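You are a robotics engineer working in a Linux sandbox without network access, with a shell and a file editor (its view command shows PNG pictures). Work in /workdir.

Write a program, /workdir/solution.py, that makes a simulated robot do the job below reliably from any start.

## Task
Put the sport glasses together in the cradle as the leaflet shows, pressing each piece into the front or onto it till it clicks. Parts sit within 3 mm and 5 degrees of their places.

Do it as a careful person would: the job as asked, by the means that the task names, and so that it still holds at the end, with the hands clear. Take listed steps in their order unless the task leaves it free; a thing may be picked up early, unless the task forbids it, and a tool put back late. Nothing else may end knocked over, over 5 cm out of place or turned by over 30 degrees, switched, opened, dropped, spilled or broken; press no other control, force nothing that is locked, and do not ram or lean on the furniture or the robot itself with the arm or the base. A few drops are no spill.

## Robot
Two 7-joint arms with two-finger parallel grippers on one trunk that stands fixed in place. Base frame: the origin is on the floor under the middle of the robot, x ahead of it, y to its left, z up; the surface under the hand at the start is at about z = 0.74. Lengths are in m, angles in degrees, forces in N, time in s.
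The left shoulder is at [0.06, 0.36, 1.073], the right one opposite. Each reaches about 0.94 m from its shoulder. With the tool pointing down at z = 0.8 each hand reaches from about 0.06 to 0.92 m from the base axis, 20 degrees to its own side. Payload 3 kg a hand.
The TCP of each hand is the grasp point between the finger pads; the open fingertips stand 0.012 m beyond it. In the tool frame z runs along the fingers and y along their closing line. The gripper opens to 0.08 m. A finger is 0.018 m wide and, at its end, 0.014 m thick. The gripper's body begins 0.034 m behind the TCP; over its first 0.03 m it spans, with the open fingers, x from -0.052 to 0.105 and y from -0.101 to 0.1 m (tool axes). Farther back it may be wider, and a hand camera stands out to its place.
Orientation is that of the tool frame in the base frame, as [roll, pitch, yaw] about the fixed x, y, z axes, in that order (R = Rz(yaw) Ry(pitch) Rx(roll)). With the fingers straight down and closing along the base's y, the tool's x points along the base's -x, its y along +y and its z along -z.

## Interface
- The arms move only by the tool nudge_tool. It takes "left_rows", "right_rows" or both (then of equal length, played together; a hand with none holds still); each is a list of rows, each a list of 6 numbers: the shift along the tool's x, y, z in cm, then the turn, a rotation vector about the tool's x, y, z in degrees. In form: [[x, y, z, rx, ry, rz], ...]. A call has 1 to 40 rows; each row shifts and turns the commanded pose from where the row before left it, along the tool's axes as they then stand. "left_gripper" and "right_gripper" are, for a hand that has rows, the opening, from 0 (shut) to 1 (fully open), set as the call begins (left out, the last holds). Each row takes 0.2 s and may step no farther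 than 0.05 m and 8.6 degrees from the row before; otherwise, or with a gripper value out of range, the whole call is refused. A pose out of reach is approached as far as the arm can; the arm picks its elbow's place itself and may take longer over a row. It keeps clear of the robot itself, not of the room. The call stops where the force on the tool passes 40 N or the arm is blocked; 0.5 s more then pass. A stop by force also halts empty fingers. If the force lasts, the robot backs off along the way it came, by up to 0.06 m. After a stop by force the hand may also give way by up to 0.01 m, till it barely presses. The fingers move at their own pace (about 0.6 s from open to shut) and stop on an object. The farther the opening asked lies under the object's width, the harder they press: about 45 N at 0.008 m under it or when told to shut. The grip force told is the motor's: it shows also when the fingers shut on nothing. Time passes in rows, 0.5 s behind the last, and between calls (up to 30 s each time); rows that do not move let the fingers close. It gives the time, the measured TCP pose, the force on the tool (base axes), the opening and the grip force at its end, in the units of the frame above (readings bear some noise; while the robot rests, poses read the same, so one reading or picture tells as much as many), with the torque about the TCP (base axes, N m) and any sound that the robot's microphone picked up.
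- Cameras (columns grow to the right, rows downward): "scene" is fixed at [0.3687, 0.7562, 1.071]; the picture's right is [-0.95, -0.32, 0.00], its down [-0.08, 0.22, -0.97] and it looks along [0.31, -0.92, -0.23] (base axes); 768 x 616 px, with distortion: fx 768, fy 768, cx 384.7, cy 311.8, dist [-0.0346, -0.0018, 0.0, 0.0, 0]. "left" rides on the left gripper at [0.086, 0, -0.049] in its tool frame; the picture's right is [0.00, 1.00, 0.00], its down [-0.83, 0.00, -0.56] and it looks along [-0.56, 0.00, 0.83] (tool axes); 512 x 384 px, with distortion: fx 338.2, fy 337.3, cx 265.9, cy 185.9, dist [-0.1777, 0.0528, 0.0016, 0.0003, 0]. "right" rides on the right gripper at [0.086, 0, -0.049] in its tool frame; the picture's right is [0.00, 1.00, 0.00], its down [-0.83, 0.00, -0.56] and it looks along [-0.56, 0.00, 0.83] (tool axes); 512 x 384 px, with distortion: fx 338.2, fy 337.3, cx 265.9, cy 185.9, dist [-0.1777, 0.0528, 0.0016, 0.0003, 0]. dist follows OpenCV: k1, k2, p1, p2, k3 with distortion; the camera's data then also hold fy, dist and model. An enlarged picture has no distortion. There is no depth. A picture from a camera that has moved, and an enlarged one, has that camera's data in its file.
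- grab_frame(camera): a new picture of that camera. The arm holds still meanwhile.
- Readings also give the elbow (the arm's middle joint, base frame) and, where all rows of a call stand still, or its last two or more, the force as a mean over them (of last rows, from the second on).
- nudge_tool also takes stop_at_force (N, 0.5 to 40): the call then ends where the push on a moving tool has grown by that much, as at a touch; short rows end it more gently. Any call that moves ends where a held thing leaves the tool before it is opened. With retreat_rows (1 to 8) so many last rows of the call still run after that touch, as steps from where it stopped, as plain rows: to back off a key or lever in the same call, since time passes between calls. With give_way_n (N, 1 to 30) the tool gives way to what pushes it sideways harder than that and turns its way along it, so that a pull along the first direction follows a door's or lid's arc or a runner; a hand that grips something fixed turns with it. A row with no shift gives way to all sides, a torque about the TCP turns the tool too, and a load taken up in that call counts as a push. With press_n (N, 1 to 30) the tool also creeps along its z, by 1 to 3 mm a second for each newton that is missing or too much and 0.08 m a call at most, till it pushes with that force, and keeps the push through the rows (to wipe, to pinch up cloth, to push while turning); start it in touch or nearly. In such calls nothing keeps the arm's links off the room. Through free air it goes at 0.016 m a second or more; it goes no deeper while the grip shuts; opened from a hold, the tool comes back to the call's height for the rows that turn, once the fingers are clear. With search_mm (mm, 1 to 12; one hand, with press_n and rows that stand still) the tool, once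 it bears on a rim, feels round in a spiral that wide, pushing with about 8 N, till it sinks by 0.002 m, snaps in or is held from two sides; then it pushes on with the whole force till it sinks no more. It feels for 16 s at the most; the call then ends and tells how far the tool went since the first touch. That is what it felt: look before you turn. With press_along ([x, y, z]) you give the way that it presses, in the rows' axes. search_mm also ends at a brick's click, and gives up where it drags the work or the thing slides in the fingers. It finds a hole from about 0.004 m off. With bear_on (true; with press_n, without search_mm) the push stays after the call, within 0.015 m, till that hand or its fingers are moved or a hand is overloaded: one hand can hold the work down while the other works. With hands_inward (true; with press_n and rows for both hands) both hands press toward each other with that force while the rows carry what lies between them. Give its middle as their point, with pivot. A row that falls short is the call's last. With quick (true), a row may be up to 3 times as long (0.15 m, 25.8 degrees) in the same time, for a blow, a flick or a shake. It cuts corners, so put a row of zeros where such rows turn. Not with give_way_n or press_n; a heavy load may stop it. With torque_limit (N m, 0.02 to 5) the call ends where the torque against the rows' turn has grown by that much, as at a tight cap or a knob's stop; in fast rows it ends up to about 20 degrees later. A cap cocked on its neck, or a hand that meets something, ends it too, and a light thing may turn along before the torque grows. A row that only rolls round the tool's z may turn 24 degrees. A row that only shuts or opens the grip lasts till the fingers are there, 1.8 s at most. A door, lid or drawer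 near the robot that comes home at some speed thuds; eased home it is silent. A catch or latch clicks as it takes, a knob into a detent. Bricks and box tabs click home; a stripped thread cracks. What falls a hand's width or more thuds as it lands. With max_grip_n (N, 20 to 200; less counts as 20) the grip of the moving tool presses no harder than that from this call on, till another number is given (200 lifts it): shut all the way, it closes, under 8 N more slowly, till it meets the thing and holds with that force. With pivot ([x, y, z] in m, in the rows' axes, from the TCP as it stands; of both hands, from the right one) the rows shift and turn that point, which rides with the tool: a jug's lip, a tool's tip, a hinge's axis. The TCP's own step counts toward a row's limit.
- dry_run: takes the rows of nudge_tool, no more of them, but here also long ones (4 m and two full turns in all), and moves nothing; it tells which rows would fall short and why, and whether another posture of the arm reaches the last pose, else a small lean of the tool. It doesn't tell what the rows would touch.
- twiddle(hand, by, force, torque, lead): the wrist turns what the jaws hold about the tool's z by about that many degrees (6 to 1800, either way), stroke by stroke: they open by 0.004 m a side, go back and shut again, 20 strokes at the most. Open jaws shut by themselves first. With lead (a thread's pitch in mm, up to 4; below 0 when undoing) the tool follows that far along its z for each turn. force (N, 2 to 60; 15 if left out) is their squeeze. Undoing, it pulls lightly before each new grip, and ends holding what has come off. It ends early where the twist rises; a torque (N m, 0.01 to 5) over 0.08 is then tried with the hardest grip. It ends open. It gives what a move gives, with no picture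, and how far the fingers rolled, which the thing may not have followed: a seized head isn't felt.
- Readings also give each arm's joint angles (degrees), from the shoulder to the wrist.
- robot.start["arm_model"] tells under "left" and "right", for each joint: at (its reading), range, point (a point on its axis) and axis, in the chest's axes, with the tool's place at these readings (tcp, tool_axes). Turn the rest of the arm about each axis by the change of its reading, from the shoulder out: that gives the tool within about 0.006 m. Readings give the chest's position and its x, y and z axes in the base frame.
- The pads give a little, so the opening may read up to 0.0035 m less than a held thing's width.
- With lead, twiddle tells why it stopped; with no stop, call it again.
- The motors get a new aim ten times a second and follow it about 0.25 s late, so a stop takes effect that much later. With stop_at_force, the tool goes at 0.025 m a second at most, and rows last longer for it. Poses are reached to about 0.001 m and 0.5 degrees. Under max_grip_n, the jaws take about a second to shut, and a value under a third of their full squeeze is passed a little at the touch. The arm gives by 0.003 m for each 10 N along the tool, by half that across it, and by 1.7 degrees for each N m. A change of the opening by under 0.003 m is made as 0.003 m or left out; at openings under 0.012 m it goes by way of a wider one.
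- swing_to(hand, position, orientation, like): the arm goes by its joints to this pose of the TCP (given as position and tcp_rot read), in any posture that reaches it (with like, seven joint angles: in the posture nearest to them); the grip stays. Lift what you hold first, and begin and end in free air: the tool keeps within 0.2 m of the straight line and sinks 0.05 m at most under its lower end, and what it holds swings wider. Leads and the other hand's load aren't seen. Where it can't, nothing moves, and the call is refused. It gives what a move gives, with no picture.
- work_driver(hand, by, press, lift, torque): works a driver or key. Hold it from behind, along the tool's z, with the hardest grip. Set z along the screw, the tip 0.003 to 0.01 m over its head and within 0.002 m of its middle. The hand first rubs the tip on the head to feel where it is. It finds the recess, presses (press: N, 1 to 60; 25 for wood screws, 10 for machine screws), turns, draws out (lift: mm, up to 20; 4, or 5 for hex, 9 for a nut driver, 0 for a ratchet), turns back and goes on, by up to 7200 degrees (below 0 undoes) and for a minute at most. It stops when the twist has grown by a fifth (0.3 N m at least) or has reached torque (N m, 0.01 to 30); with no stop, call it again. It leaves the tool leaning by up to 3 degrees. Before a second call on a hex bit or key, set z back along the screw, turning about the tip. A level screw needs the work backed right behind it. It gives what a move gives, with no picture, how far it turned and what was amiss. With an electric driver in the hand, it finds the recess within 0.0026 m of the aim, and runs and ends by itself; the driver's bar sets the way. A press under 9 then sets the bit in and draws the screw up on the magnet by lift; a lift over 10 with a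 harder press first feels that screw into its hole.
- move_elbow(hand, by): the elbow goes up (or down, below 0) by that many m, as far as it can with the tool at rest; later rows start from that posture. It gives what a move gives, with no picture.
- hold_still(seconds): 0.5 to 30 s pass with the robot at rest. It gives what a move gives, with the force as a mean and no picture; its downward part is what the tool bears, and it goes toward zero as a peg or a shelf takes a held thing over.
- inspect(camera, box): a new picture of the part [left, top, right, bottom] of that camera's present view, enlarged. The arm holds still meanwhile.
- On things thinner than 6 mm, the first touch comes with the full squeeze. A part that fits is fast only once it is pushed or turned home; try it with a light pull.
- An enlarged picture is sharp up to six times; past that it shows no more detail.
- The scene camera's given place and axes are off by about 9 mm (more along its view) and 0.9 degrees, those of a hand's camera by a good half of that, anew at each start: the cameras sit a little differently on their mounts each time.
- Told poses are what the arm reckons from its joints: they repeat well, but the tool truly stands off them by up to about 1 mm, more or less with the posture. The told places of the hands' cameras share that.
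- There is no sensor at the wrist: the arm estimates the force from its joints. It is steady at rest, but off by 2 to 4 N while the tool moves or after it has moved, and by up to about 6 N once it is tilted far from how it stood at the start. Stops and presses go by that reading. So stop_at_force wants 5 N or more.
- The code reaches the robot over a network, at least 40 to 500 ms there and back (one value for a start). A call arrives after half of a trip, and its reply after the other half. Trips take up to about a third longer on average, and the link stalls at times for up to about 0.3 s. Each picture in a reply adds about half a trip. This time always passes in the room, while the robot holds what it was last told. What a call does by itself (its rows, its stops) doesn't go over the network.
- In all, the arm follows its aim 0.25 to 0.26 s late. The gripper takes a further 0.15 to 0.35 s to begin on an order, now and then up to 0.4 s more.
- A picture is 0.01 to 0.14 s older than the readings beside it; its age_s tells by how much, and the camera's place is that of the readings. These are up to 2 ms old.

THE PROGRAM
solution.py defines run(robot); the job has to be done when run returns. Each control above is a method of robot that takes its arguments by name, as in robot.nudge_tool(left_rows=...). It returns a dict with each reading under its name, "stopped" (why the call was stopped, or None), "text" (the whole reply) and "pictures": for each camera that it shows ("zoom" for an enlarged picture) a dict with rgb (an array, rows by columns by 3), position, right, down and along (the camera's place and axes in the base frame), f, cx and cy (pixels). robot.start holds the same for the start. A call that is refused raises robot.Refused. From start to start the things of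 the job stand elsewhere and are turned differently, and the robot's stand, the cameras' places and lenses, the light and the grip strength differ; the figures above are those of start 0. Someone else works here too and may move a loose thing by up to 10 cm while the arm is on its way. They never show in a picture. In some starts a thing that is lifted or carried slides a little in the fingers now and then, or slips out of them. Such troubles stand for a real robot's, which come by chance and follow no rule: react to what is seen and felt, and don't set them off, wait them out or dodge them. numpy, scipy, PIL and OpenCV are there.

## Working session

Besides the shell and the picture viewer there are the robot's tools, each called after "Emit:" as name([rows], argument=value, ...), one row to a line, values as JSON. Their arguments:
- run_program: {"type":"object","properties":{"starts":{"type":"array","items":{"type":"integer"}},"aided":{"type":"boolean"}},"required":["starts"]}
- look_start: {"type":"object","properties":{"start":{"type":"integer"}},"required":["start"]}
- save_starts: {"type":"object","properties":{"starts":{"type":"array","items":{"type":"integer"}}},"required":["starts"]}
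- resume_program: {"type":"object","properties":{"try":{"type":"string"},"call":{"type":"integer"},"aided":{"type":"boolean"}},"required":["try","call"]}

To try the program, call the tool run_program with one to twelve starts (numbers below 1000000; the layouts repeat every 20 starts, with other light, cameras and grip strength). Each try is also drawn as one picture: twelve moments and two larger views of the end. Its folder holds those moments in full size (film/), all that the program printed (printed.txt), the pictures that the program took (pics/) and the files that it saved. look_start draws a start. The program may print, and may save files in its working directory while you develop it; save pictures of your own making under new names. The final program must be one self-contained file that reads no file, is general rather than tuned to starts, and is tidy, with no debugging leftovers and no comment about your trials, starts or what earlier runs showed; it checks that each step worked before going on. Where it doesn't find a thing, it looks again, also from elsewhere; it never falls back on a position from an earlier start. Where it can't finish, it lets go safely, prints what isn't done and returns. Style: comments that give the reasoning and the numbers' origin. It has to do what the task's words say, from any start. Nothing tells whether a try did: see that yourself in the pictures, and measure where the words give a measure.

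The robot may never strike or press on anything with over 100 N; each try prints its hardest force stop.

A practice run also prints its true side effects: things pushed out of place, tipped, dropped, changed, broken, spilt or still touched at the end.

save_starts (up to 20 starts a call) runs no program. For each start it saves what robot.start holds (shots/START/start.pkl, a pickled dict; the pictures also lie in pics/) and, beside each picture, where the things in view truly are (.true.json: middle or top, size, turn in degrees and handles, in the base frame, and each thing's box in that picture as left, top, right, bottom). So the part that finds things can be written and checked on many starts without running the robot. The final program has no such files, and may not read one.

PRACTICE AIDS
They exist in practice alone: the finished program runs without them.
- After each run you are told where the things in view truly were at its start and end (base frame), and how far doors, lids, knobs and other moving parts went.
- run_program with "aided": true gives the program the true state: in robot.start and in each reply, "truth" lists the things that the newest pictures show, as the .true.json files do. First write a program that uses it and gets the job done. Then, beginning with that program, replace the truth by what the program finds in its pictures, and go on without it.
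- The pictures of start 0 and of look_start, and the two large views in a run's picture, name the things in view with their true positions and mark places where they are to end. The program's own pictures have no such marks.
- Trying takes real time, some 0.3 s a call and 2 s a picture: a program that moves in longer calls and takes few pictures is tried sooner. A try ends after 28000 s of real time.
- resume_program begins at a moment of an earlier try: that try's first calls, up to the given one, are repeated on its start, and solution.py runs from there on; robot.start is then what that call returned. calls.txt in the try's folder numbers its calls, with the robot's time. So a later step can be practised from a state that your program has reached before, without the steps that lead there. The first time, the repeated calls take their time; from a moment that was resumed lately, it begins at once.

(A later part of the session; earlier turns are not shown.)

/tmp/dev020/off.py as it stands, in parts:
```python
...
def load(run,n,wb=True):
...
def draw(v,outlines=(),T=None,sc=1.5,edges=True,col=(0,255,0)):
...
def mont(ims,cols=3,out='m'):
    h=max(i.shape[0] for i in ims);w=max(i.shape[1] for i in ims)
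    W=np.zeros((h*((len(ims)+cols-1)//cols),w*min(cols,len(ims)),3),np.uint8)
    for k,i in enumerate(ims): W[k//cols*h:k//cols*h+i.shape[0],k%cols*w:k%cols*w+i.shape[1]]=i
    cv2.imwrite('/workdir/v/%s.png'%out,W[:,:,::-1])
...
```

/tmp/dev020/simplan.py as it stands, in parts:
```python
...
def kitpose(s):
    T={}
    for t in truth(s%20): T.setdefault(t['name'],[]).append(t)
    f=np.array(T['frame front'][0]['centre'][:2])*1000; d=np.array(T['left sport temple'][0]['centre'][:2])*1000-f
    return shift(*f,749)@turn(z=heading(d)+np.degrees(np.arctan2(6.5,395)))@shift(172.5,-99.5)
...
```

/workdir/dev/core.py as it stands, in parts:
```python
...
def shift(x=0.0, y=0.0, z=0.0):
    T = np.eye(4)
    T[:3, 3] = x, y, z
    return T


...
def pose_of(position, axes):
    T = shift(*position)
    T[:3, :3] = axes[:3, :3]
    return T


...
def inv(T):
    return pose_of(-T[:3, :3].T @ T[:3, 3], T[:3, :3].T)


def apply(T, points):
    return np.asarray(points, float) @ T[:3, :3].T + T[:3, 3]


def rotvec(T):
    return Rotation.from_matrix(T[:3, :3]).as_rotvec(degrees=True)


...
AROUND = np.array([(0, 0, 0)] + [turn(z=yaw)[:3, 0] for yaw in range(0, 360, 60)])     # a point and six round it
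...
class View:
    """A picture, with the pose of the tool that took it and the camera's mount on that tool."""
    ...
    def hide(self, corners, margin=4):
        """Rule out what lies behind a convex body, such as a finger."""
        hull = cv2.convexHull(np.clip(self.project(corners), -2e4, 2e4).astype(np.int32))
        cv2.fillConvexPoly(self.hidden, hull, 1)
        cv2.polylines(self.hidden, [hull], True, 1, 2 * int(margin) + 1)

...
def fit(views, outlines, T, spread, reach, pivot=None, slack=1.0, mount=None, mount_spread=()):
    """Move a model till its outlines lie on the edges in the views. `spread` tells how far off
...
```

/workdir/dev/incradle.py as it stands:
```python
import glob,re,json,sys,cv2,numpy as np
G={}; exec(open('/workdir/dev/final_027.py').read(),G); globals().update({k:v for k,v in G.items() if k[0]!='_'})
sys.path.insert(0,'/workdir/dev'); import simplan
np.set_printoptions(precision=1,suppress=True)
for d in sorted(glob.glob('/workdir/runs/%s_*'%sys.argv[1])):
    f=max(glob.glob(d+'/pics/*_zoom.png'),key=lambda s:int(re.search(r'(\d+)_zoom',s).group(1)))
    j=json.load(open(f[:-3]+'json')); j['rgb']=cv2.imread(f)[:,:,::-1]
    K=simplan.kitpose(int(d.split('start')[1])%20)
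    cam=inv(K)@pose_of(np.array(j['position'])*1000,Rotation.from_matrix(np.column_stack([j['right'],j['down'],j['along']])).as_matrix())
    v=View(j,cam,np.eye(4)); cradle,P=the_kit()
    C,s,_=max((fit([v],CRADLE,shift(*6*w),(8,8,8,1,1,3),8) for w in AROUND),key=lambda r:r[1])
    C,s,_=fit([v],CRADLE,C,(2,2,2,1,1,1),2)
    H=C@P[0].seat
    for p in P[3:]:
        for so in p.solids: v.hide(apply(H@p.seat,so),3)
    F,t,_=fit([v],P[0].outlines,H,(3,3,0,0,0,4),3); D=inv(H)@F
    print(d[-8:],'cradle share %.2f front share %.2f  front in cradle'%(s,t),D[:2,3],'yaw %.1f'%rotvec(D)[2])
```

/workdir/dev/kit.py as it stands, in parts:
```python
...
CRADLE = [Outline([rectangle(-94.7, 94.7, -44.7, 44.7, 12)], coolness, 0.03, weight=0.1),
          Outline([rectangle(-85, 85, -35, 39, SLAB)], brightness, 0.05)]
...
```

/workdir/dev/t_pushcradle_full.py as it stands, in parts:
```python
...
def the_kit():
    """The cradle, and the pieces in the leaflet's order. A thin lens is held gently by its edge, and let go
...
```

```bash
cd /workdir; cat dev/room.py dev/plan.py; md5sum solution.py
```

```text
# ---------------------------------------------------------------- keeping clear
# Things and hands are stacks of boxes. A box is the matrix that maps the cube -1..1 onto it.

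def box(x0, x1, y0, y1, z0, z1):
    half = np.abs([x1 - x0, y1 - y0, z1 - z0]) / 2
    return shift((x0 + x1) / 2, (y0 + y1) / 2, (z0 + z1) / 2) @ np.diag([*half, 1.0])


def mirrored(boxes, axis=0):
    flip = np.eye(4)
    flip[axis, axis] = -1
    return [*boxes, *(flip @ np.array(boxes))]


def clearance(mine, others, shifts=np.zeros((1, 3)), enough=10.0):
    """The least gap between two stacks of boxes, for each of some shifts of the first.
    Two boxes are apart if they are so along a normal of a face or of two edges."""
    A, B = np.asarray(mine), np.asarray(others)
    normals = unit(B[:, :3, :3].swapaxes(1, 2))
    rough = (np.abs(np.einsum("bki,abi->abk", normals, A[:, None, :3, 3] - B[None, :, :3, 3]))
             - np.abs(normals[None] @ A[:, None, :3, :3]).sum(-1) - np.linalg.norm(B[:, :3, :3], axis=1))
    a, b = np.nonzero(rough.max(-1) < enough + np.linalg.norm(shifts, axis=1).max())
    if not len(a):
        return np.full(len(shifts), enough)
    A, B, theirs = A[a], B[b], normals[b]
    own = unit(A[:, :3, :3].swapaxes(1, 2))
    crossed = np.cross(own[:, :, None], theirs[:, None]).reshape(-1, 9, 3) + 1e-6 * theirs[:, :1]
    normals = np.concatenate([own, theirs, unit(crossed)], axis=1)
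    extent = np.abs(normals @ A[:, :3, :3]).sum(-1) + np.abs(normals @ B[:, :3, :3]).sum(-1)
    apart = np.abs(normals @ ((A[:, :3, 3] - B[:, :3, 3])[:, :, None] + shifts.T)) - extent[:, :, None]
    return np.minimum(apart.max(1).min(0), enough)


# The hand in tool axes, as measured by touch and in pictures, with 2 to 3 mm of air added: its body in three
# steps, the box behind it, the camera in two steps, the camera's rod, the flange and its handle.
HAND = [box(-23, 23, -105, 105, -50, -32), box(-29, 29, -105, 105, -70, -45), box(-35, 35, -105, 105, -103, -65),
        box(-55.5, -20, -24, 24, -90, -44), box(69, 101, -18, 18, -85, -47.5), box(90, 111, -18, 18, -88, -56),
        box(20, 80, -10, 10, -112, -60), box(-47, 47, -47, 47, -170, -100), box(-42, 42, -105, 105, -145, -100)]


def fingers(opening):
    inner = opening / 2
    return mirrored([box(-FINGER, FINGER, inner, inner + 15.5, -6, TIP),
                     box(-12, 12, inner + 7, inner + 29, -36, -6)], axis=1)


# ---------------------------------------------------------------- choosing a grip

Plan = namedtuple("Plan", "arm grip width opening goal")
Grip = namedtuple("Grip", "pose width opening offsets costs")
OFFSETS = np.array([(x, 0, z) for x in np.arange(-16, 16.1, 0.5) for z in np.arange(-17, 0, 0.5)])


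def resting(piece, spot, axes):
    """The pose of a piece with its middle over a spot and its lowest point on the board."""
    T = pose_of((0, 0, 0), axes)
    return shift(*spot - apply(T, piece.middle)[:2], -apply(T, piece.corners)[:, 2].min()) @ T


class Planner:
    """Finds the next grip on a piece. If no single grip takes it to its seat, it is stood on its foot
    on the board; failing that, it is laid there so that the next grip can do one or the other."""

    def __init__(self, bench, piece):
        self.bench, self.piece, self.room = bench, piece, bench.room(piece)
        self.out_of_reach, self.prospects = [], {}
        self.hinge = np.eye(3)[np.argmax(piece.size[:2])]
        # The hand can't lean by a full right angle. But a pad falls over only from 32 degrees on,
        # so it may be let go 13 degrees short.
        self.tips = [(0, turn()), (0.5, turn(*13 * self.hinge)), (0.5, turn(*-13 * self.hinge))]
        # Two spots on the empty front of the board, near its middle and far from loose pieces.
        others = [other.pose()[:2, 3] for other in bench.known(piece)]
        spots = [np.array([u, v]) for u in range(-200, 201, 40) for v in (-155, -120)]
        spots.sort(key=lambda spot: 0.15 * abs(spot[0]) + 0.2 * spot[1]
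                   - min(110, *(np.linalg.norm(spot - other) for other in others)))
        spots = spots[0], next(spot for spot in spots if np.linalg.norm(spot - spots[0]) > 70)
        self.places = [(0.3 * k, spot, turn(z=yaw)) for k, spot in enumerate(spots) for yaw in range(0, 360, 45)]

    def grips(self, lies, pose, fetching):
        """The free grips that are square to a pose, which the piece takes on as the jaws shut. Each has a
        tool pose in the piece's frame, and the offsets from it at which the pads still bite, with a
        cost that grows as they cover less of the faces."""
        piece, square = self.piece, pose is lies
        before, after = (np.array([*self.room, *T @ piece.bulk]) for T in (lies, pose))
        for axis, faces, dislike in (hold for hold in piece.holds if fetching or hold[2] < 2):
            width = 2 * abs(faces[axis, axis])
            points = np.insert(list(itertools.product(np.linspace(-1, 1, 9), repeat=2)), axis, 0, 1) @ faces[:3, :3]
            for closing, angle in itertools.product((np.eye(3)[axis], -np.eye(3)[axis]), range(0, 360, 5)):
                ahead = np.roll(closing, 1)
                G = shift(*faces[:3, 3]) @ turn(*closing * angle)
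                G[:3, :3] = G[:3, :3] @ np.column_stack([np.cross(closing, ahead), closing, ahead])
                T = pose @ G
                if slant(T) > SLANT:
                    continue
                x, _, z = np.moveaxis(points @ G[:3, :3] - OFFSETS[:, None], -1, 0)
                bite = np.minimum(FINGER - np.abs(x), FINGER - np.abs(z - TIP + FINGER)).clip(0)
                good = ((bite.max(1) > min(1.9, 0.6 * piece.size.min())) & (square | (abs(OFFSETS[:, 0]) < 6))
                        & self.free(T, [*fingers(width + 3), *HAND], after, OFFSETS))
                offsets, costs = OFFSETS[good], dislike - 2 * np.log(np.sqrt(bite[good]).mean(1))
                costs += 0 if square else (offsets[:, 0] / 3) ** 2
                for air in (6, 2.5) if square else (6, 14, 22):
                    if not len(offsets):
                        break
                    opening = min(width + 2 * air, 80)
                    free = self.free(T, fingers(opening), before, offsets)
                    if free.any():
                        yield Grip(G, width, opening, offsets[free], costs[free] + (air < 6))
                    offsets, costs = offsets[~free], costs[~free]

    @staticmethod
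    def free(T, boxes, room, offsets):
        return clearance(T @ np.array(boxes), room, offsets @ T[:3, :3].T, 1) > 0.25

    def reaches(self, arm, start, end):
        """Ask the robot, and remember which end it refused."""
        if any(arm is who and within(T, pose, 30, 4) for who, T in self.out_of_reach for pose in (start, end)):
            return False
        taking, idle = (raised(start, HOVER), start, raised(start, 100)), arm is not self.bench.arm
        if arm.reaches(*taking, raised(end, HOVER), end, alone=idle):
            return True
        self.out_of_reach.append((arm, end if arm.reaches(*taking, alone=idle) else start))
        return False

    def transfer(self, lies, goals, pose=None, fetching=False):
        """The best way to take the piece in one grip to one of some goals, each with a cost."""
        pose = lies if pose is None else pose
        options = []
        for grip in self.grips(lies, pose, fetching):
            likely = grip.pose @ shift(*grip.offsets[np.argmin(grip.costs)])
            start = pose @ likely
            again = 2 * sum(within(start, T, 25, 20) for T in self.piece.failed)
            for arm in self.bench.arms:
                effort = arm.strain(start) + again + 0.3 * (arm is not self.bench.arm)
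                for cost, goal in goals if effort < np.inf else ():
                    end = goal @ likely
                    if slant(end) <= SLANT and abs(end[2, 1]) < 0.2:
                        options.append((cost + effort + arm.strain(end), arm, grip, goal))
        # An option is queued by the least it can cost; the true cost is worked out when it heads the queue.
        queue = [(cost + grip.costs.min(), k, None) for k, (cost, _, grip, _) in enumerate(options) if cost < np.inf]
        heapq.heapify(queue)
        while queue:
            _, k, offset = heapq.heappop(queue)
            cost, arm, grip, goal = options[k]
            if offset is None:
                end = raised(goal @ grip.pose, 0.3)
                hand = [*inv(end) @ np.array(arm.boxes(end, grip.width + 6)), *fingers(grip.width)]
                costs = np.where(self.free(end, hand, self.room, grip.offsets), grip.costs, np.inf)
                offset = grip.offsets[np.argmin(costs)]
                start = pose @ grip.pose @ shift(*offset)
                if costs.min() < np.inf and clearance([b for h in range(0, 121, 20) for b in arm.boxes(
                        raised(start, h), grip.opening)], self.room)[0] > 0:
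                    heapq.heappush(queue, (cost + costs.min() + (fetching and self.outlook(goal)), k, offset))
                continue
            start, end = (T @ grip.pose @ shift(*offset) for T in (pose, goal))
            if self.reaches(arm, start, end):
                return Plan(arm, inv(lies) @ start, grip.width if pose is lies else None, grip.opening,
                            goal @ inv(pose) @ lies)
        return None

    def to_seat(self, lies):
        seat = raised(self.piece.home(), self.piece.let_go - 0.3)
        return self.transfer(lies, [(0, seat @ turn(z=yaw)) for yaw in ((0, 180) if self.piece.hole else (0,))])

    def to_foot(self, lies):
        if self.piece.hole and self.piece.size[2] < 15 and on_board(self.piece, lies) and abs(lies[2, 2]) < 0.5:
            return self.transfer(lies, [(cost + extra, resting(self.piece, spot, yaw @ tip))
                                        for cost, spot, yaw in self.places for extra, tip in self.tips])
        return None

    def outlook(self, goal):
        """The cost of laying the piece where the next grip gets it no further."""
        lies = resting(self.piece, apply(goal, self.piece.middle)[:2], levelled(goal))
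        key = tuple(np.round(lies[:3, 2:].ravel(), 1))
        if key not in self.prospects:
            self.prospects[key] = 0 if self.to_foot(lies) or self.to_seat(lies) else 8
        return self.prospects[key]

    def to_board(self, lies):
        piece, level = self.piece, levelled(lies)
        goals = [(cost + 3, resting(piece, spot, yaw @ level)) for cost, spot, yaw in self.places]
        if piece.size[2] > piece.size.min() and level[2, 2] < 0.5:
            goals += [(cost + extra, resting(piece, spot, yaw @ turn(*way * self.hinge) @ tip))
                      for (cost, spot, yaw), way in itertools.product(self.places, (90, -90))
                      for extra, tip in self.tips[:3 if level[2, 2] < -0.5 else 1]]
        # If no grip is square to the piece, another will do: the jaws turn it as they shut.
        squared = (pose_of(apply(lies, piece.middle), turn(z=yaw) @ level) @ shift(*-piece.middle)
                   for yaw in sorted(range(-56, 57, 8), key=abs))
        plans = (self.transfer(lies, goals, pose, True) for pose in (lies, *squared))
        plan = next(filter(None, plans), None)
        if plan is None:
            piece.sure = False
            raise Trouble("no grip on the %s is free" % piece.name)
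        return plan


def on_board(piece, T):
    return gap(levelled(T), T)[1] < 6 and abs(apply(T, piece.corners)[:, 2].min()) < 2.5


def plan_step(bench, piece, to_seat=True):
    """The next grip on a piece, and whether it takes it to its seat."""
    lowest = apply(piece.lies, piece.corners)[:, 2].min()
    if on_board(piece, piece.lies) and (piece.hole or lowest < 0):
        piece.lies = resting(piece, apply(piece.lies, piece.middle)[:2], levelled(piece.lies))
    elif lowest < TABLE:
        piece.lies = raised(piece.lies, TABLE - lowest)
    planner = Planner(bench, piece)
    plan = planner.to_seat(piece.lies) if to_seat else None
    return (plan, True) if plan else (planner.to_foot(piece.lies) or planner.to_board(piece.lies), False)
1b70c0da2c69df92756ec5e21ae7f8ee  solution.py
```

Emit:
run_program(starts=[412,413,414,415,416,417,418,419])

```text
start 412: the program ran to its end; ended at 1766 s after 947 calls; force stops 0; side effects: none; picture: runs/036_start412/film.png
truly, at the start (base frame, m): frame front middle [0.713, 0.247, 0.767], turned -89.0 degrees; left mirror lens middle [0.597, 0.216, 0.764], turned -89.0 degrees; nose pad middle [0.636, 0.258, 0.753], turned -26.0 degrees; brow pad middle [0.602, -0.105, 0.753], turned 153.0 degrees; side shield middle [0.633, -0.154, 0.772], turned -89.0 degrees; left sport temple middle [0.712, -0.147, 0.816], turned -89.0 degrees; ear grip middle [0.625, -0.185, 0.753], turned -35.0 degrees; right mirror lens middle [0.596, 0.3, 0.764], turned -89.0 degrees; nose pad middle [0.478, 0.264, 0.753], turned 31.0 degrees; brow pad middle [0.489, 0.144, 0.753], turned 165.0 degrees; side shield middle [0.631, -0.068, 0.772], turned -89.0 degrees; right sport temple middle [0.711, -0.073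, 0.816], turned -89.0 degrees; ear grip middle [0.718, 0.099, 0.753], turned -82.0 degrees; brown mailer left inner wall middle [0.561, -0.248, 0.741], turned to 0.0 degrees (shut 90.0, open 0.0); brown mailer left wall top middle [0.561, -0.283, 0.741], turned to 0.0 degrees (shut 90.0, open 0.0); brown mailer left outer wall middle [0.562, -0.317, 0.741], turned to -0.0 degrees (shut 90.0, open 0.0)
truly, at the end (base frame, m): frame front middle [0.623, 0.073, 0.769], turned -91.0 degrees; left mirror lens middle [0.62, 0.036, 0.766], turned -91.0 degrees; nose pad middle [0.618, 0.084, 0.774], turned -91.0 degrees; brow pad middle [0.646, 0.039, 0.774], turned -91.0 degrees; side shield middle [0.615, 0.003, 0.789], turned -91.0 degrees; left sport temple middle [0.637, 0.006, 0.833], turned -90.0 degrees; ear grip middle [0.634, 0.137, 0.889], turned 89.0 degrees; right mirror lens middle [0.621, 0.111, 0.766], turned -91.0 degrees; nose pad middle [0.618, 0.062, 0.774], turned 89.0 degrees; brow pad middle [0.647, 0.107, 0.774], turned -91.0 degrees; side shield middle [0.617, 0.144, 0.789], turned -91.0 degrees; right sport temple middle [0.638, 0.141, 0.833], turned -92.0 degrees; ear grip middle [0.633, 0.01, 0.889], turned -90.0 degrees
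truly, parts that move: brown mailer left inner wall turns from 90 (shut) to 0 (open) degrees: 0 at the start, 0 to 0 on the way, 0 at the end; brown mailer left wall top turns from 90 (shut) to 0 (open) degrees: 0 at the start, 0 to 0 on the way, 0 at the end; brown mailer left outer wall turns from 90 (shut) to 0 (open) degrees: -0 at the start, -0 to -0 on the way, -0 at the end; left temple of the red display sunglasses turns from 88 (shut) to 0 (open) degrees: 88.1 at the start, 88.1 to 88.1 on the way, 88.1 at the end; brown mailer left back ear turns from 90 (shut) to 0 (open) degrees: 0 at the start, 0 to 0 on the way, 0 at the end; brown mailer left lid wing turns from 90 (shut) to 0 (open) degrees: 0 at the start, 0 to 0 on the way, 0 at the end
Trying again: the left arm was stopped: stopped in row 7 (left hand): the held thing left the tool; the commanded pose is now the measured one

start 413: the program ran to its end; ended at 1762 s after 1053 calls; force stops 0; side effects: none; picture: runs/036_start413/film.png
truly, at the start (base frame, m): frame front middle [0.757, 0.081, 0.767], turned -93.0 degrees; left mirror lens middle [0.64, 0.058, 0.764], turned -93.0 degrees; nose pad middle [0.579, 0.047, 0.753], turned 34.0 degrees; brow pad middle [0.812, -0.22, 0.744], turned -77.0 degrees; side shield middle [0.652, -0.314, 0.772], turned -93.0 degrees; left sport temple middle [0.731, -0.312, 0.816], turned -93.0 degrees; ear grip middle [0.572, -0.01, 0.753], turned 150.0 degrees; right mirror lens middle [0.644, 0.142, 0.764], turned -93.0 degrees; nose pad middle [0.459, 0.144, 0.749], turned 177.0 degrees; brow pad middle [0.422, -0.334, 0.744], turned -85.0 degrees; side shield middle [0.656, -0.228, 0.772], turned -93.0 degrees; right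 sport temple middle [0.735, -0.238, 0.816], turned -93.0 degrees; ear grip middle [0.757, -0.079, 0.753], turned 19.0 degrees; brown mailer left inner wall middle [0.574, -0.403, 0.741], turned to 0.0 degrees (shut 90.0, open 0.0); brown mailer left wall top middle [0.572, -0.438, 0.741], turned to 0.0 degrees (shut 90.0, open 0.0); glasses job board middle [0.624, -0.084, 0.754], turned -93.0 degrees
truly, at the end (base frame, m): frame front middle [0.655, -0.085, 0.769], turned -94.0 degrees; left mirror lens middle [0.65, -0.122, 0.766], turned -94.0 degrees; nose pad middle [0.65, -0.096, 0.774], turned -94.0 degrees; brow pad middle [0.681, -0.053, 0.774], turned 86.0 degrees; side shield middle [0.643, -0.155, 0.789], turned -94.0 degrees; left sport temple middle [0.665, -0.154, 0.833], turned -93.0 degrees; ear grip middle [0.661, -0.149, 0.889], turned -94.0 degrees; right mirror lens middle [0.655, -0.048, 0.766], turned -94.0 degrees; nose pad middle [0.651, -0.074, 0.774], turned 86.0 degrees; brow pad middle [0.676, -0.121, 0.774], turned 86.0 degrees; side shield middle [0.653, -0.014, 0.789], turned -93.0 degrees; right sport temple middle [0.674, -0.019, 0.833], turned -94.0 degrees; ear grip middle [0.67, -0.022, 0.889], turned 87.0 degrees
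truly, parts that move: brown mailer left inner wall turns from 90 (shut) to 0 (open) degrees: 0 at the start, 0 to 0 on the way, 0 at the end; brown mailer left wall top turns from 90 (shut) to 0 (open) degrees: 0 at the start, 0 to 0 on the way, 0 at the end; brown mailer left front ear turns from 90 (shut) to 0 (open) degrees: -0 at the start, -0 to -0 on the way, -0 at the end; brown mailer left back ear turns from 90 (shut) to 0 (open) degrees: 0 at the start, 0 to 0 on the way, 0 at the end; brown mailer left lid wing turns from 90 (shut) to 0 (open) degrees: 0 at the start, 0 to 0 on the way, 0 at the end

start 414: the program ran to its end; ended at 1390 s after 884 calls; force stops 0; side effects: none; picture: runs/036_start414/film.png
truly, at the start (base frame, m): frame front middle [0.736, 0.294, 0.767], turned -86.0 degrees; left mirror lens middle [0.623, 0.256, 0.764], turned -86.0 degrees; nose pad middle [0.658, 0.314, 0.753], turned 33.0 degrees; brow pad middle [0.551, 0.198, 0.753], turned -133.0 degrees; side shield middle [0.68, -0.112, 0.772], turned -86.0 degrees; left sport temple middle [0.759, -0.1, 0.816], turned -86.0 degrees; ear grip middle [0.515, 0.066, 0.753], turned -19.0 degrees; right mirror lens middle [0.616, 0.34, 0.764], turned -86.0 degrees; nose pad middle [0.551, 0.338, 0.753], turned 16.0 degrees; brow pad middle [0.552, -0.207, 0.747], turned 39.0 degrees; side shield middle [0.674, -0.026, 0.772], turned -86.0 degrees; right sport temple middle [0.753, -0.026, 0.816], turned -86.0 degrees; ear grip middle [0.78, 0.152, 0.753], turned -76.0 degrees; nose rest middle [0.651, 0.49, 0.776], turned -86.0 degrees; brown mailer left inner wall middle [0.518, -0.242, 0.741], turned to 0.0 degrees (shut 90.0, open 0.0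); nose rest middle [0.711, 0.494, 0.776], turned -86.0 degrees
truly, at the end (base frame, m): frame front middle [0.655, 0.114, 0.769], turned -86.0 degrees; left mirror lens middle [0.654, 0.077, 0.766], turned -86.0 degrees; nose pad middle [0.649, 0.125, 0.774], turned 94.0 degrees; brow pad middle [0.676, 0.15, 0.774], turned 94.0 degrees; side shield middle [0.652, 0.043, 0.789], turned -86.0 degrees; left sport temple middle [0.674, 0.048, 0.833], turned -86.0 degrees; ear grip middle [0.67, 0.051, 0.889], turned -87.0 degrees; right mirror lens middle [0.649, 0.151, 0.766], turned -86.0 degrees; nose pad middle [0.651, 0.103, 0.774], turned 95.0 degrees; brow pad middle [0.68, 0.082, 0.774], turned -86.0 degrees; side shield middle [0.643, 0.184, 0.789], turned -86.0 degrees; right sport temple middle [0.665, 0.183, 0.833], turned -86.0 degrees; ear grip middle [0.661, 0.178, 0.889], turned 94.0 degrees
truly, parts that move: brown mailer left inner wall turns from 90 (shut) to 0 (open) degrees: 0 at the start, 0 to 0 on the way, 0 at the end; left temple of the red display sunglasses turns from 88 (shut) to 0 (open) degrees: 88.1 at the start, 88.1 to 88.1 on the way, 88.1 at the end; brown mailer left lid wing turns from 90 (shut) to 0 (open) degrees: 0 at the start, 0 to 0 on the way, 0 at the end; brown mailer tuck flap turns from 90 (shut) to 0 (open) degrees: -0 at the start, -0 to -0 on the way, -0 at the end; brown mailer left back ear turns from 90 (shut) to 0 (open) degrees: 0 at the start, 0 to 0 on the way, 0 at the end; brown mailer left wall top turns from 90 (shut) to 0 (open) degrees: 0 at the start, 0 to 0 on the way, -0 at the end; brown mailer left outer wall turns from 90 (shut) to 0 (open) degrees: -0 at the start, -0 to -0 on the way, -0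 at the end

start 415: the program ran to its end; ended at 1720 s after 993 calls; force stops 0; side effects: none; picture: runs/036_start415/film.png
truly, at the start (base frame, m): frame front middle [0.795, 0.271, 0.767], turned -84.0 degrees; left mirror lens middle [0.683, 0.229, 0.764], turned -84.0 degrees; nose pad middle [0.611, 0.353, 0.744], turned -75.0 degrees; brow pad middle [0.77, -0.07, 0.753], turned -2.0 degrees; side shield middle [0.751, -0.136, 0.772], turned -84.0 degrees; left sport temple middle [0.829, -0.122, 0.816], turned -84.0 degrees; ear grip middle [0.778, 0.15, 0.753], turned -7.0 degrees; right mirror lens middle [0.674, 0.314, 0.764], turned -84.0 degrees; nose pad middle [0.576, 0.054, 0.753], turned -27.0 degrees; brow pad middle [0.631, 0.236, 0.753], turned -145.0 degrees; side shield middle [0.742, -0.05, 0.772], turned -84.0 degrees; right sport temple middle [0.822, -0.048, 0.816], turned -84.0 degrees; ear grip middle [0.857, -0.2, 0.744], turned 50.0 degrees; nose rest middle [0.704, 0.464, 0.776], turned -84.0 degrees; nose rest middle [0.764, 0.471, 0.776], turned -84.0 degrees; glazing cradle middle [0.714, 0.089, 0.759], turned -84.0 degrees
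truly, at the end (base frame, m): frame front middle [0.719, 0.09, 0.769], turned -86.0 degrees; left mirror lens middle [0.719, 0.052, 0.766], turned -86.0 degrees; nose pad middle [0.715, 0.078, 0.774], turned -85.0 degrees; brow pad middle [0.74, 0.125, 0.774], turned -85.0 degrees; side shield middle [0.717, 0.019, 0.789], turned -85.0 degrees; left sport temple middle [0.739, 0.023, 0.833], turned -86.0 degrees; ear grip middle [0.725, 0.154, 0.889], turned 94.0 degrees; right mirror lens middle [0.714, 0.126, 0.766], turned -86.0 degrees; nose pad middle [0.714, 0.1, 0.774], turned 94.0 degrees; brow pad middle [0.745, 0.057, 0.774], turned 94.0 degrees; side shield middle [0.707, 0.159, 0.789], turned -85.0 degrees; right sport temple middle [0.729, 0.158, 0.833], turned -86.0 degrees; ear grip middle [0.734, 0.027, 0.889], turned -86.0 degrees
truly, parts that move: brown mailer left inner wall turns from 90 (shut) to 0 (open) degrees: 0 at the start, 0 to 0 on the way, 0 at the end; left temple of the red display sunglasses turns from 88 (shut) to 0 (open) degrees: 88.1 at the start, 88.1 to 88.1 on the way, 88.1 at the end; brown mailer left back ear turns from 90 (shut) to 0 (open) degrees: 0 at the start, 0 to 0 on the way, 0 at the end; brown mailer left lid wing turns from 90 (shut) to 0 (open) degrees: 0 at the start, 0 to 0 on the way, 0 at the end; brown mailer left wall top turns from 90 (shut) to 0 (open) degrees: 0 at the start, 0 to 0 on the way, 0 at the end

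start 416: the program ran to its end; ended at 1691 s after 1073 calls; force stops 0; side effects: none; picture: runs/036_start416/film.png
truly, at the start (base frame, m): frame front middle [0.799, 0.218, 0.767], turned -94.0 degrees; left mirror lens middle [0.681, 0.196, 0.764], turned -94.0 degrees; nose pad middle [0.553, -0.002, 0.753], turned 8.0 degrees; brow pad middle [0.485, 0.006, 0.752], turned -6.0 degrees; side shield middle [0.685, -0.176, 0.772], turned -94.0 degrees; left sport temple middle [0.765, -0.175, 0.816], turned -94.0 degrees; ear grip middle [0.603, 0.141, 0.753], turned -66.0 degrees; right mirror lens middle [0.687, 0.281, 0.764], turned -94.0 degrees; nose pad middle [0.488, 0.25, 0.744], turned 27.0 degrees; brow pad middle [0.534, -0.266, 0.747], turned 102.0 degrees; side shield middle [0.691, -0.09, 0.772], turned -94.0 degrees; right sport temple middle [0.77, -0.101, 0.816], turned -94.0 degrees; ear grip middle [0.762, 0.042, 0.753], turned -95.0 degrees; nose rest middle [0.743, 0.424, 0.776], turned -94.0 degrees; brown mailer left inner wall middle [0.574, -0.28, 0.741], turned to 0.0 degrees (shut 90.0, open 0.0); glazing cradle middle [0.688, 0.053, 0.759], turned -94.0 degrees
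truly, at the end (base frame, m): frame front middle [0.692, 0.052, 0.769], turned -95.0 degrees; left mirror lens middle [0.686, 0.015, 0.766], turned -95.0 degrees; nose pad middle [0.688, 0.063, 0.774], turned 85.0 degrees; brow pad middle [0.712, 0.016, 0.774], turned -95.0 degrees; side shield middle [0.679, -0.018, 0.789], turned -93.0 degrees; left sport temple middle [0.701, -0.017, 0.833], turned -95.0 degrees; ear grip middle [0.697, -0.012, 0.889], turned -95.0 degrees; right mirror lens middle [0.692, 0.089, 0.766], turned -95.0 degrees; nose pad middle [0.686, 0.041, 0.774], turned -94.0 degrees; brow pad middle [0.718, 0.084, 0.774], turned 85.0 degrees; side shield middle [0.69, 0.123, 0.789], turned -95.0 degrees; right sport temple middle [0.712, 0.118, 0.833], turned -95.0 degrees; ear grip middle [0.708, 0.114, 0.889], turned 85.0 degrees
truly, parts that move: brown mailer left inner wall turns from 90 (shut) to 0 (open) degrees: 0 at the start, 0 to 0 on the way, 0 at the end; brown mailer left wall top turns from 90 (shut) to 0 (open) degrees: 0 at the start, 0 to 0 on the way, -0 at the end; brown mailer left outer wall turns from 90 (shut) to 0 (open) degrees: -0 at the start, -0 to -0 on the way, 0 at the end; brown mailer left front ear turns from 90 (shut) to 0 (open) degrees: -0 at the start, -0 to -0 on the way, -0 at the end; brown mailer left back ear turns from 90 (shut) to 0 (open) degrees: 0 at the start, 0 to 0 on the way, 0 at the end; brown mailer left lid wing turns from 90 (shut) to 0 (open) degrees: 0 at the start, 0 to 0 on the way, 0 at the end
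Trying again: the brow pad is not where it was

start 417: the program ran to its end; ended at 1613 s after 919 calls; force stops 0; side effects: none; picture: runs/036_start417/film.png
truly, at the start (base frame, m): frame front middle [0.765, 0.248, 0.767], turned -84.0 degrees; left mirror lens middle [0.653, 0.207, 0.764], turned -84.0 degrees; nose pad middle [0.456, 0.186, 0.744], turned -2.0 degrees; brow pad middle [0.642, -0.195, 0.753], turned -15.0 degrees; side shield middle [0.721, -0.159, 0.772], turned -84.0 degrees; left sport temple middle [0.799, -0.145, 0.816], turned -84.0 degrees; ear grip middle [0.535, -0.057, 0.753], turned -129.0 degrees; right mirror lens middle [0.644, 0.291, 0.764], turned -84.0 degrees; nose pad middle [0.553, -0.029, 0.753], turned 27.0 degrees; brow pad middle [0.764, 0.072, 0.753], turned 106.0 degrees; side shield middle [0.712, -0.073, 0.772], turned -84.0 degrees; right sport temple middle [0.791, -0.071, 0.816], turned -84.0 degrees; ear grip middle [0.475, 0.156, 0.752], turned -174.0 degrees; brown mailer left inner wall middle [0.657, -0.259, 0.741], turned to 0.0 degrees (shut 90.0, open 0.0); nose rest middle [0.675, 0.442, 0.776], turned -84.0 degrees; brown mailer left wall top middle [0.661, -0.293, 0.741], turned to 0.0 degrees (shut 90.0, open 0.0)
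truly, at the end (base frame, m): frame front middle [0.688, 0.067, 0.769], turned -83.0 degrees; left mirror lens middle [0.69, 0.03, 0.766], turned -83.0 degrees; nose pad middle [0.685, 0.056, 0.774], turned 97.0 degrees; brow pad middle [0.715, 0.037, 0.774], turned 97.0 degrees; side shield middle [0.689, -0.004, 0.789], turned -83.0 degrees; left sport temple middle [0.711, 0.002, 0.833], turned -83.0 degrees; ear grip middle [0.706, 0.006, 0.889], turned -84.0 degrees; right mirror lens middle [0.681, 0.104, 0.766], turned -83.0 degrees; nose pad middle [0.682, 0.078, 0.774], turned 97.0 degrees; brow pad middle [0.707, 0.104, 0.774], turned -83.0 degrees; side shield middle [0.672, 0.137, 0.789], turned -83.0 degrees; right sport temple middle [0.694, 0.136, 0.833], turned -84.0 degrees; ear grip middle [0.691, 0.132, 0.889], turned 97.0 degrees
truly, parts that move: brown mailer left inner wall turns from 90 (shut) to 0 (open) degrees: 0 at the start, 0 to 0 on the way, 0 at the end; brown mailer left wall top turns from 90 (shut) to 0 (open) degrees: 0 at the start, 0 to 0 on the way, 0 at the end; brown mailer left outer wall turns from 90 (shut) to 0 (open) degrees: -0 at the start, -0 to -0 on the way, -0 at the end; brown mailer left back ear turns from 90 (shut) to 0 (open) degrees: 0 at the start, 0 to 0 on the way, 0 at the end; brown mailer left lid wing turns from 90 (shut) to 0 (open) degrees: 0 at the start, 0 to 0 on the way, 0 at the end

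start 418: the program ran to its end; ended at 1812 s after 965 calls; force stops 0; side effects: none; picture: runs/036_start418/film.png
truly, at the start (base frame, m): frame front middle [0.703, 0.133, 0.767], turned -94.0 degrees; left mirror lens middle [0.585, 0.112, 0.764], turned -94.0 degrees; nose pad middle [0.421, 0.203, 0.753], turned 26.0 degrees; brow pad middle [0.628, -0.232, 0.753], turned -82.0 degrees; side shield middle [0.588, -0.26, 0.772], turned -94.0 degrees; left sport temple middle [0.668, -0.26, 0.816], turned -94.0 degrees; ear grip middle [0.392, -0.197, 0.753], turned -87.0 degrees; right mirror lens middle [0.591, 0.197, 0.764], turned -94.0 degrees; nose pad middle [0.396, 0.167, 0.744], turned -53.0 degrees; brow pad middle [0.423, 0.091, 0.753], turned 144.0 degrees; side shield middle [0.594, -0.174, 0.772], turned -94.0 degrees; right sport temple middle [0.673, -0.185, 0.816], turned -94.0 degrees; ear grip middle [0.734, -0.146, 0.751], turned -4.0 degrees; brown mailer left inner wall middle [0.508, -0.347, 0.741], turned to 0.0 degrees (shut 90.0, open 0.0); glazing cradle middle [0.591, -0.031, 0.759], turned -94.0 degrees; brown mailer left wall top middle [0.506, -0.381, 0.741], turned to 0.0 degrees (shut 90.0, open 0.0)
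truly, at the end (base frame, m): frame front middle [0.595, -0.032, 0.769], turned -95.0 degrees; left mirror lens middle [0.589, -0.069, 0.766], turned -95.0 degrees; nose pad middle [0.591, -0.021, 0.774], turned 85.0 degrees; brow pad middle [0.621, 0.0, 0.774], turned -94.0 degrees; side shield middle [0.582, -0.102, 0.789], turned -93.0 degrees; left sport temple middle [0.604, -0.101, 0.833], turned -94.0 degrees; ear grip middle [0.611, 0.03, 0.889], turned 85.0 degrees; right mirror lens middle [0.595, 0.005, 0.766], turned -95.0 degrees; nose pad middle [0.589, -0.043, 0.774], turned -94.0 degrees; brow pad middle [0.615, -0.068, 0.774], turned -94.0 degrees; side shield middle [0.593, 0.039, 0.789], turned -95.0 degrees; right sport temple middle [0.615, 0.034, 0.833], turned -95.0 degrees; ear grip middle [0.6, -0.097, 0.889], turned -94.0 degrees
truly, parts that move: brown mailer left inner wall turns from 90 (shut) to 0 (open) degrees: 0 at the start, 0 to 0 on the way, 0 at the end; brown mailer left wall top turns from 90 (shut) to 0 (open) degrees: 0 at the start, 0 to 0 on the way, 0 at the end; brown mailer left back ear turns from 90 (shut) to 0 (open) degrees: 0 at the start, 0 to 0 on the way, 0 at the end; brown mailer left front ear turns from 90 (shut) to 0 (open) degrees: -0 at the start, -0 to -0 on the way, -0 at the end; brown mailer left lid wing turns from 90 (shut) to 0 (open) degrees: 0 at the start, 0 to 0 on the way, 0 at the end

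start 419: the program ran to its end; ended at 2086 s after 991 calls; force stops 0; side effects: none; picture: runs/036_start419/film.png
truly, at the start (base frame, m): frame front middle [0.691, 0.132, 0.767], turned -90.0 degrees; left mirror lens middle [0.576, 0.102, 0.764], turned -90.0 degrees; nose pad middle [0.516, 0.15, 0.753], turned 32.0 degrees; brow pad middle [0.434, -0.337, 0.744], turned 3.0 degrees; side shield middle [0.606, -0.269, 0.772], turned -90.0 degrees; left sport temple middle [0.686, -0.263, 0.816], turned -90.0 degrees; ear grip middle [0.385, -0.199, 0.749], turned -180.0 degrees; right mirror lens middle [0.575, 0.187, 0.764], turned -90.0 degrees; nose pad middle [0.373, 0.07, 0.744], turned -40.0 degrees; brow pad middle [0.75, -0.038, 0.745], turned -104.0 degrees; side shield middle [0.606, -0.183, 0.772], turned -90.0 degrees; right sport temple middle [0.686, -0.188, 0.816], turned -90.0 degrees; ear grip middle [0.463, -0.066, 0.753], turned 62.0 degrees; brown mailer left wall top middle [0.533, -0.396, 0.741], turned to 0.0 degrees (shut 90.0, open 0.0); brown mailer left outer wall middle [0.533, -0.431, 0.741], turned to -0.0 degrees (shut 90.0, open 0.0); brown mailer left inner wall middle [0.533, -0.362, 0.741], turned to 0.0 degrees (shut 90.0, open 0.0)
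truly, at the end (base frame, m): frame front middle [0.597, -0.041, 0.769], turned -90.0 degrees; left mirror lens middle [0.595, -0.078, 0.766], turned -90.0 degrees; nose pad middle [0.593, -0.052, 0.774], turned 90.0 degrees; brow pad middle [0.621, -0.075, 0.774], turned -90.0 degrees; side shield middle [0.59, -0.111, 0.789], turned -89.0 degrees; left sport temple middle [0.612, -0.108, 0.833], turned -89.0 degrees; ear grip middle [0.608, -0.104, 0.889], turned -89.0 degrees; right mirror lens middle [0.594, -0.003, 0.766], turned -90.0 degrees; nose pad middle [0.593, -0.03, 0.774], turned -90.0 degrees; brow pad middle [0.621, -0.007, 0.774], turned 90.0 degrees; side shield middle [0.59, 0.03, 0.789], turned -91.0 degrees; right sport temple middle [0.612, 0.027, 0.833], turned -91.0 degrees; ear grip middle [0.608, 0.023, 0.889], turned 90.0 degrees
truly, parts that move: brown mailer left wall top turns from 90 (shut) to 0 (open) degrees: 0 at the start, 0 to 0 on the way, 0 at the end; brown mailer left outer wall turns from 90 (shut) to 0 (open) degrees: -0 at the start, -0 to -0 on the way, -0 at the end; brown mailer left inner wall turns from 90 (shut) to 0 (open) degrees: 0 at the start, 0 to 0 on the way, 0 at the end; brown mailer left front ear turns from 90 (shut) to 0 (open) degrees: -0 at the start, -0 to -0 on the way, -0 at the end; brown mailer left back ear turns from 90 (shut) to 0 (open) degrees: 0 at the start, 0 to 0 on the way, 0 at the end; brown mailer left lid wing turns from 90 (shut) to 0 (open) degrees: 0 at the start, 0 to 0 on the way, 0 at the end
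Trying again: the jaws missed the nose pad
```

```bash
cd /workdir/dev && export OMP_NUM_THREADS=1; python3 incradle.py 036; python3 - <<'E'
import numpy as np
D={412:"623 73 -91 620 36 -91 618 84 -91 646 39 -91 615 3 -91 637 6 -90 634 137 89 621 111 -91 618 62 89 647 107 -91 617 144 -91 638 141 -92 633 10 -90",
413:"655 -85 -94 650 -122 -94 650 -96 -94 681 -53 86 643 -155 -94 665 -154 -93 661 -149 -94 655 -48 -94 651 -74 86 676 -121 86 653 -14 -93 674 -19 -94 670 -22 87",
414:"655 114 -86 654 77 -86 649 125 94 676 150 94 652 43 -86 674 48 -86 670 51 -87 649 151 -86 651 103 95 680 82 -86 643 184 -86 665 183 -86 661 178 94",
415:"719 90 -86 719 52 -86 715 78 -85 740 125 -85 717 19 -85 739 23 -86 725 154 94 714 126 -86 714 100 94 745 57 94 707 159 -85 729 158 -86 734 27 -86",
416:"692 52 -95 686 15 -95 688 63 85 712 16 -95 679 -18 -93 701 -17 -95 697 -12 -95 692 89 -95 686 41 -94 718 84 85 690 123 -95 712 118 -95 708 114 85",
417:"688 67 -83 690 30 -83 685 56 97 715 37 97 689 -4 -83 711 2 -83 706 6 -84 681 104 -83 682 78 97 707 104 -83 672 137 -83 694 136 -84 691 132 97",
418:"595 -32 -95 589 -69 -95 591 -21 85 621 0 -94 582 -102 -93 604 -101 -94 611 30 85 595 5 -95 589 -43 -94 615 -68 -94 593 39 -95 615 34 -95 600 -97 -94",
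419:"597 -41 -90 595 -78 -90 593 -52 90 621 -75 -90 590 -111 -89 612 -108 -89 608 -104 -89 594 -3 -90 593 -30 -90 621 -7 90 590 30 -91 612 27 -91 608 23 90"}
S=np.array([s*u+1j*v for u,v in((37.2,-2.9),(11,-4.95),(34,23.3),(70.5,-7.4),(67.7,14.6),(63.6,10.6)) for s in(1,-1)])
for n,b in D.items():
    E=np.array(b.split(),float).reshape(-1,3); Q=E[:,:2]@(1,1j)
    q=(Q[1:]-Q[0])/np.exp(1j*np.radians(E[0,2])); d=abs(q[:,None]-S)
    print(n,'worst %.1f mm, %.0f deg, seats used %d'%(d.min(1).max(),abs((E[1:,2]-E[0,2]+90)%180-90).max(),len(set(d.argmin(1)))))
E
cd ..; grep -n -B3 -A4 "left the tool" runs/036_start412/calls.txt | cut -c1-220 | head -20; head -3 runs/036_start412/calls.txt | cut -c1-200; grep -c -i "thud" runs/03[56]_*/calls.txt | grep -v ":0"; md5sum solution.py dev/final_035.py
```

```text
start412 cradle share 0.77 front share 0.99  front in cradle [-0.8  0.5] yaw -1.4
start413 cradle share 0.78 front share 0.97  front in cradle [-0.5  0.5] yaw -0.3
start414 cradle share 0.73 front share 0.97  front in cradle [0.2 0.7] yaw -0.6
start415 cradle share 0.78 front share 0.99  front in cradle [0.  0.4] yaw -1.0
start416 cradle share 0.77 front share 0.99  front in cradle [0.3 0.4] yaw -0.7
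start417 cradle share 0.76 front share 0.96  front in cradle [-0.3  0.5] yaw 0.9
start418 cradle share 0.59 front share 0.75  front in cradle [-5.8  0.1] yaw -0.6
start419 cradle share 0.73 front share 0.99  front in cradle [0.1 0.5] yaw -0.6
412 worst 1.1 mm, 1 deg, seats used 12
413 worst 0.8 mm, 1 deg, seats used 12
414 worst 0.8 mm, 1 deg, seats used 12
415 worst 1.0 mm, 1 deg, seats used 12
416 worst 0.8 mm, 2 deg, seats used 12
417 worst 0.9 mm, 1 deg, seats used 12
418 worst 0.8 mm, 2 deg, seats used 12
419 worst 1.0 mm, 1 deg, seats used 12
1 2.7 s nudge_tool
2 5.2 s nudge_tool
3 5.5 s grab_frame
1b70c0da2c69df92756ec5e21ae7f8ee  solution.py
1b70c0da2c69df92756ec5e21ae7f8ee  dev/final_035.py
```

```bash
cd /workdir/dev && export OMP_NUM_THREADS=1 && cat > in418.py <<'E'
from off import *
import re,json,simplan
ims=[]
for d in ('036_start418','035_start403','035_start401'):
    n=int(d[-3:]); d='/workdir/runs/'+d
    f=max(glob.glob(d+'/pics/*_zoom.png'),key=lambda s:int(re.search(r'(\d+)_zoom',s).group(1)))
    j=json.load(open(f[:-3]+'json')); j['rgb']=cv2.imread(f)[:,:,::-1]
    cam=inv(simplan.kitpose(n%20))@pose_of(np.array(j['position'])*1000,Rotation.from_matrix(np.column_stack([j['right'],j['down'],j['along']])).as_matrix())
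    v=View(j,cam,np.eye(4)); v.name=str(n); cradle,P=the_kit()
    C,s,_=max((fit([v],CRADLE,shift(*r*w),(8,8,8,1,1,3),k) for w in AROUND for r in(5,10,15) for k in (3,8)),key=lambda r:r[1])
    C,s,_=fit([v],CRADLE,C,(2,2,2,1,1,1),2); ims.append(draw(v,CRADLE,C,sc=1.2))
    H=C@P[0].seat
    for p in P[3:]:
        for so in p.solids: v.hide(apply(H@p.seat,so),3)
    F,t,_=fit([v],P[0].outlines,H,(3,3,0,0,0,4),3); D=inv(H)@F
    print(n,'cradle share %.2f front share %.2f'%(s,t),D[:2,3].round(1),'yaw %.1f'%rotvec(D)[2])
mont(ims,2)
E
python3 in418.py
```

```text
418 cradle share 0.73 front share 1.00 [0.3 0.5] yaw -0.5
403 cradle share 0.38 front share 0.87 [1.7 1.2] yaw -0.3
401 cradle share 0.65 front share 0.95 [0.4 0.3] yaw -0.5
```

View /workdir/v/m.png

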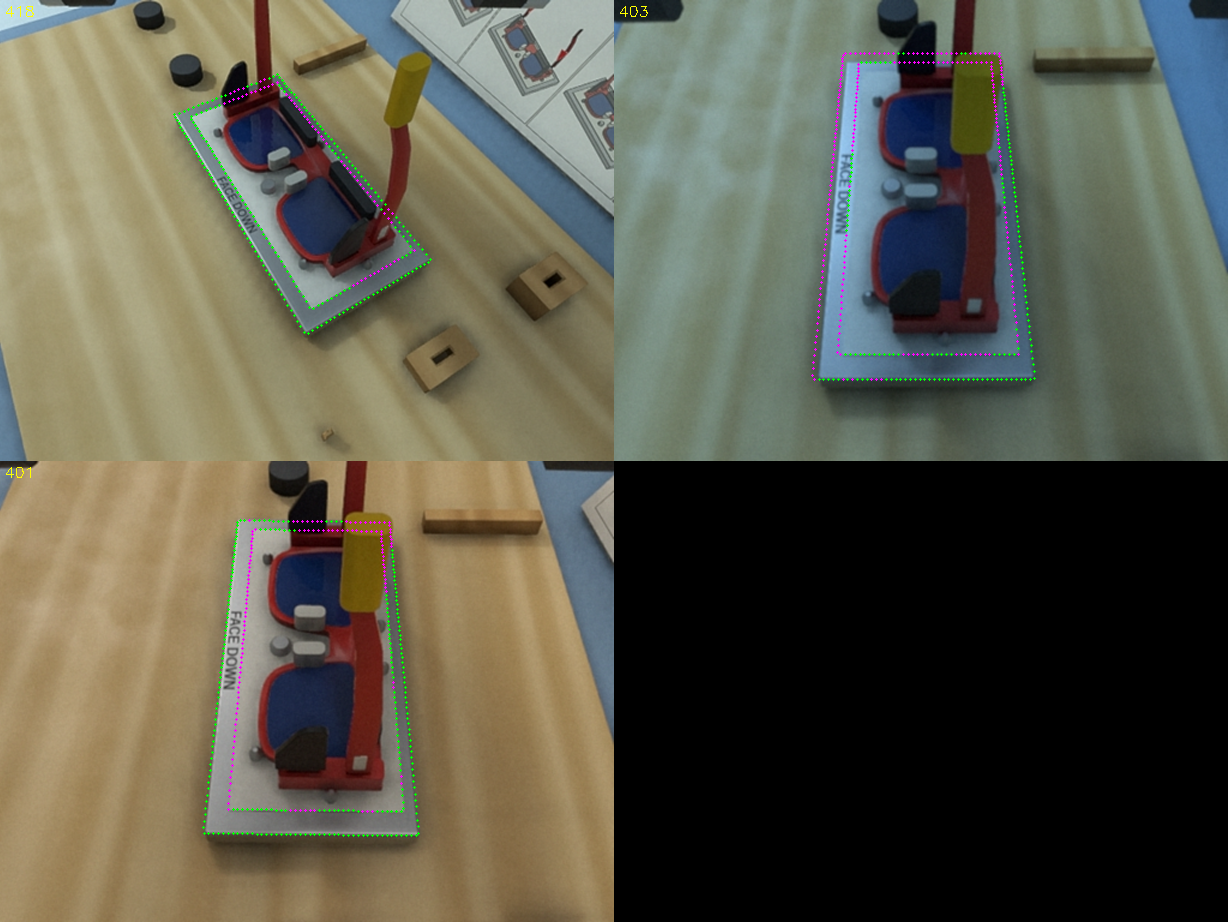

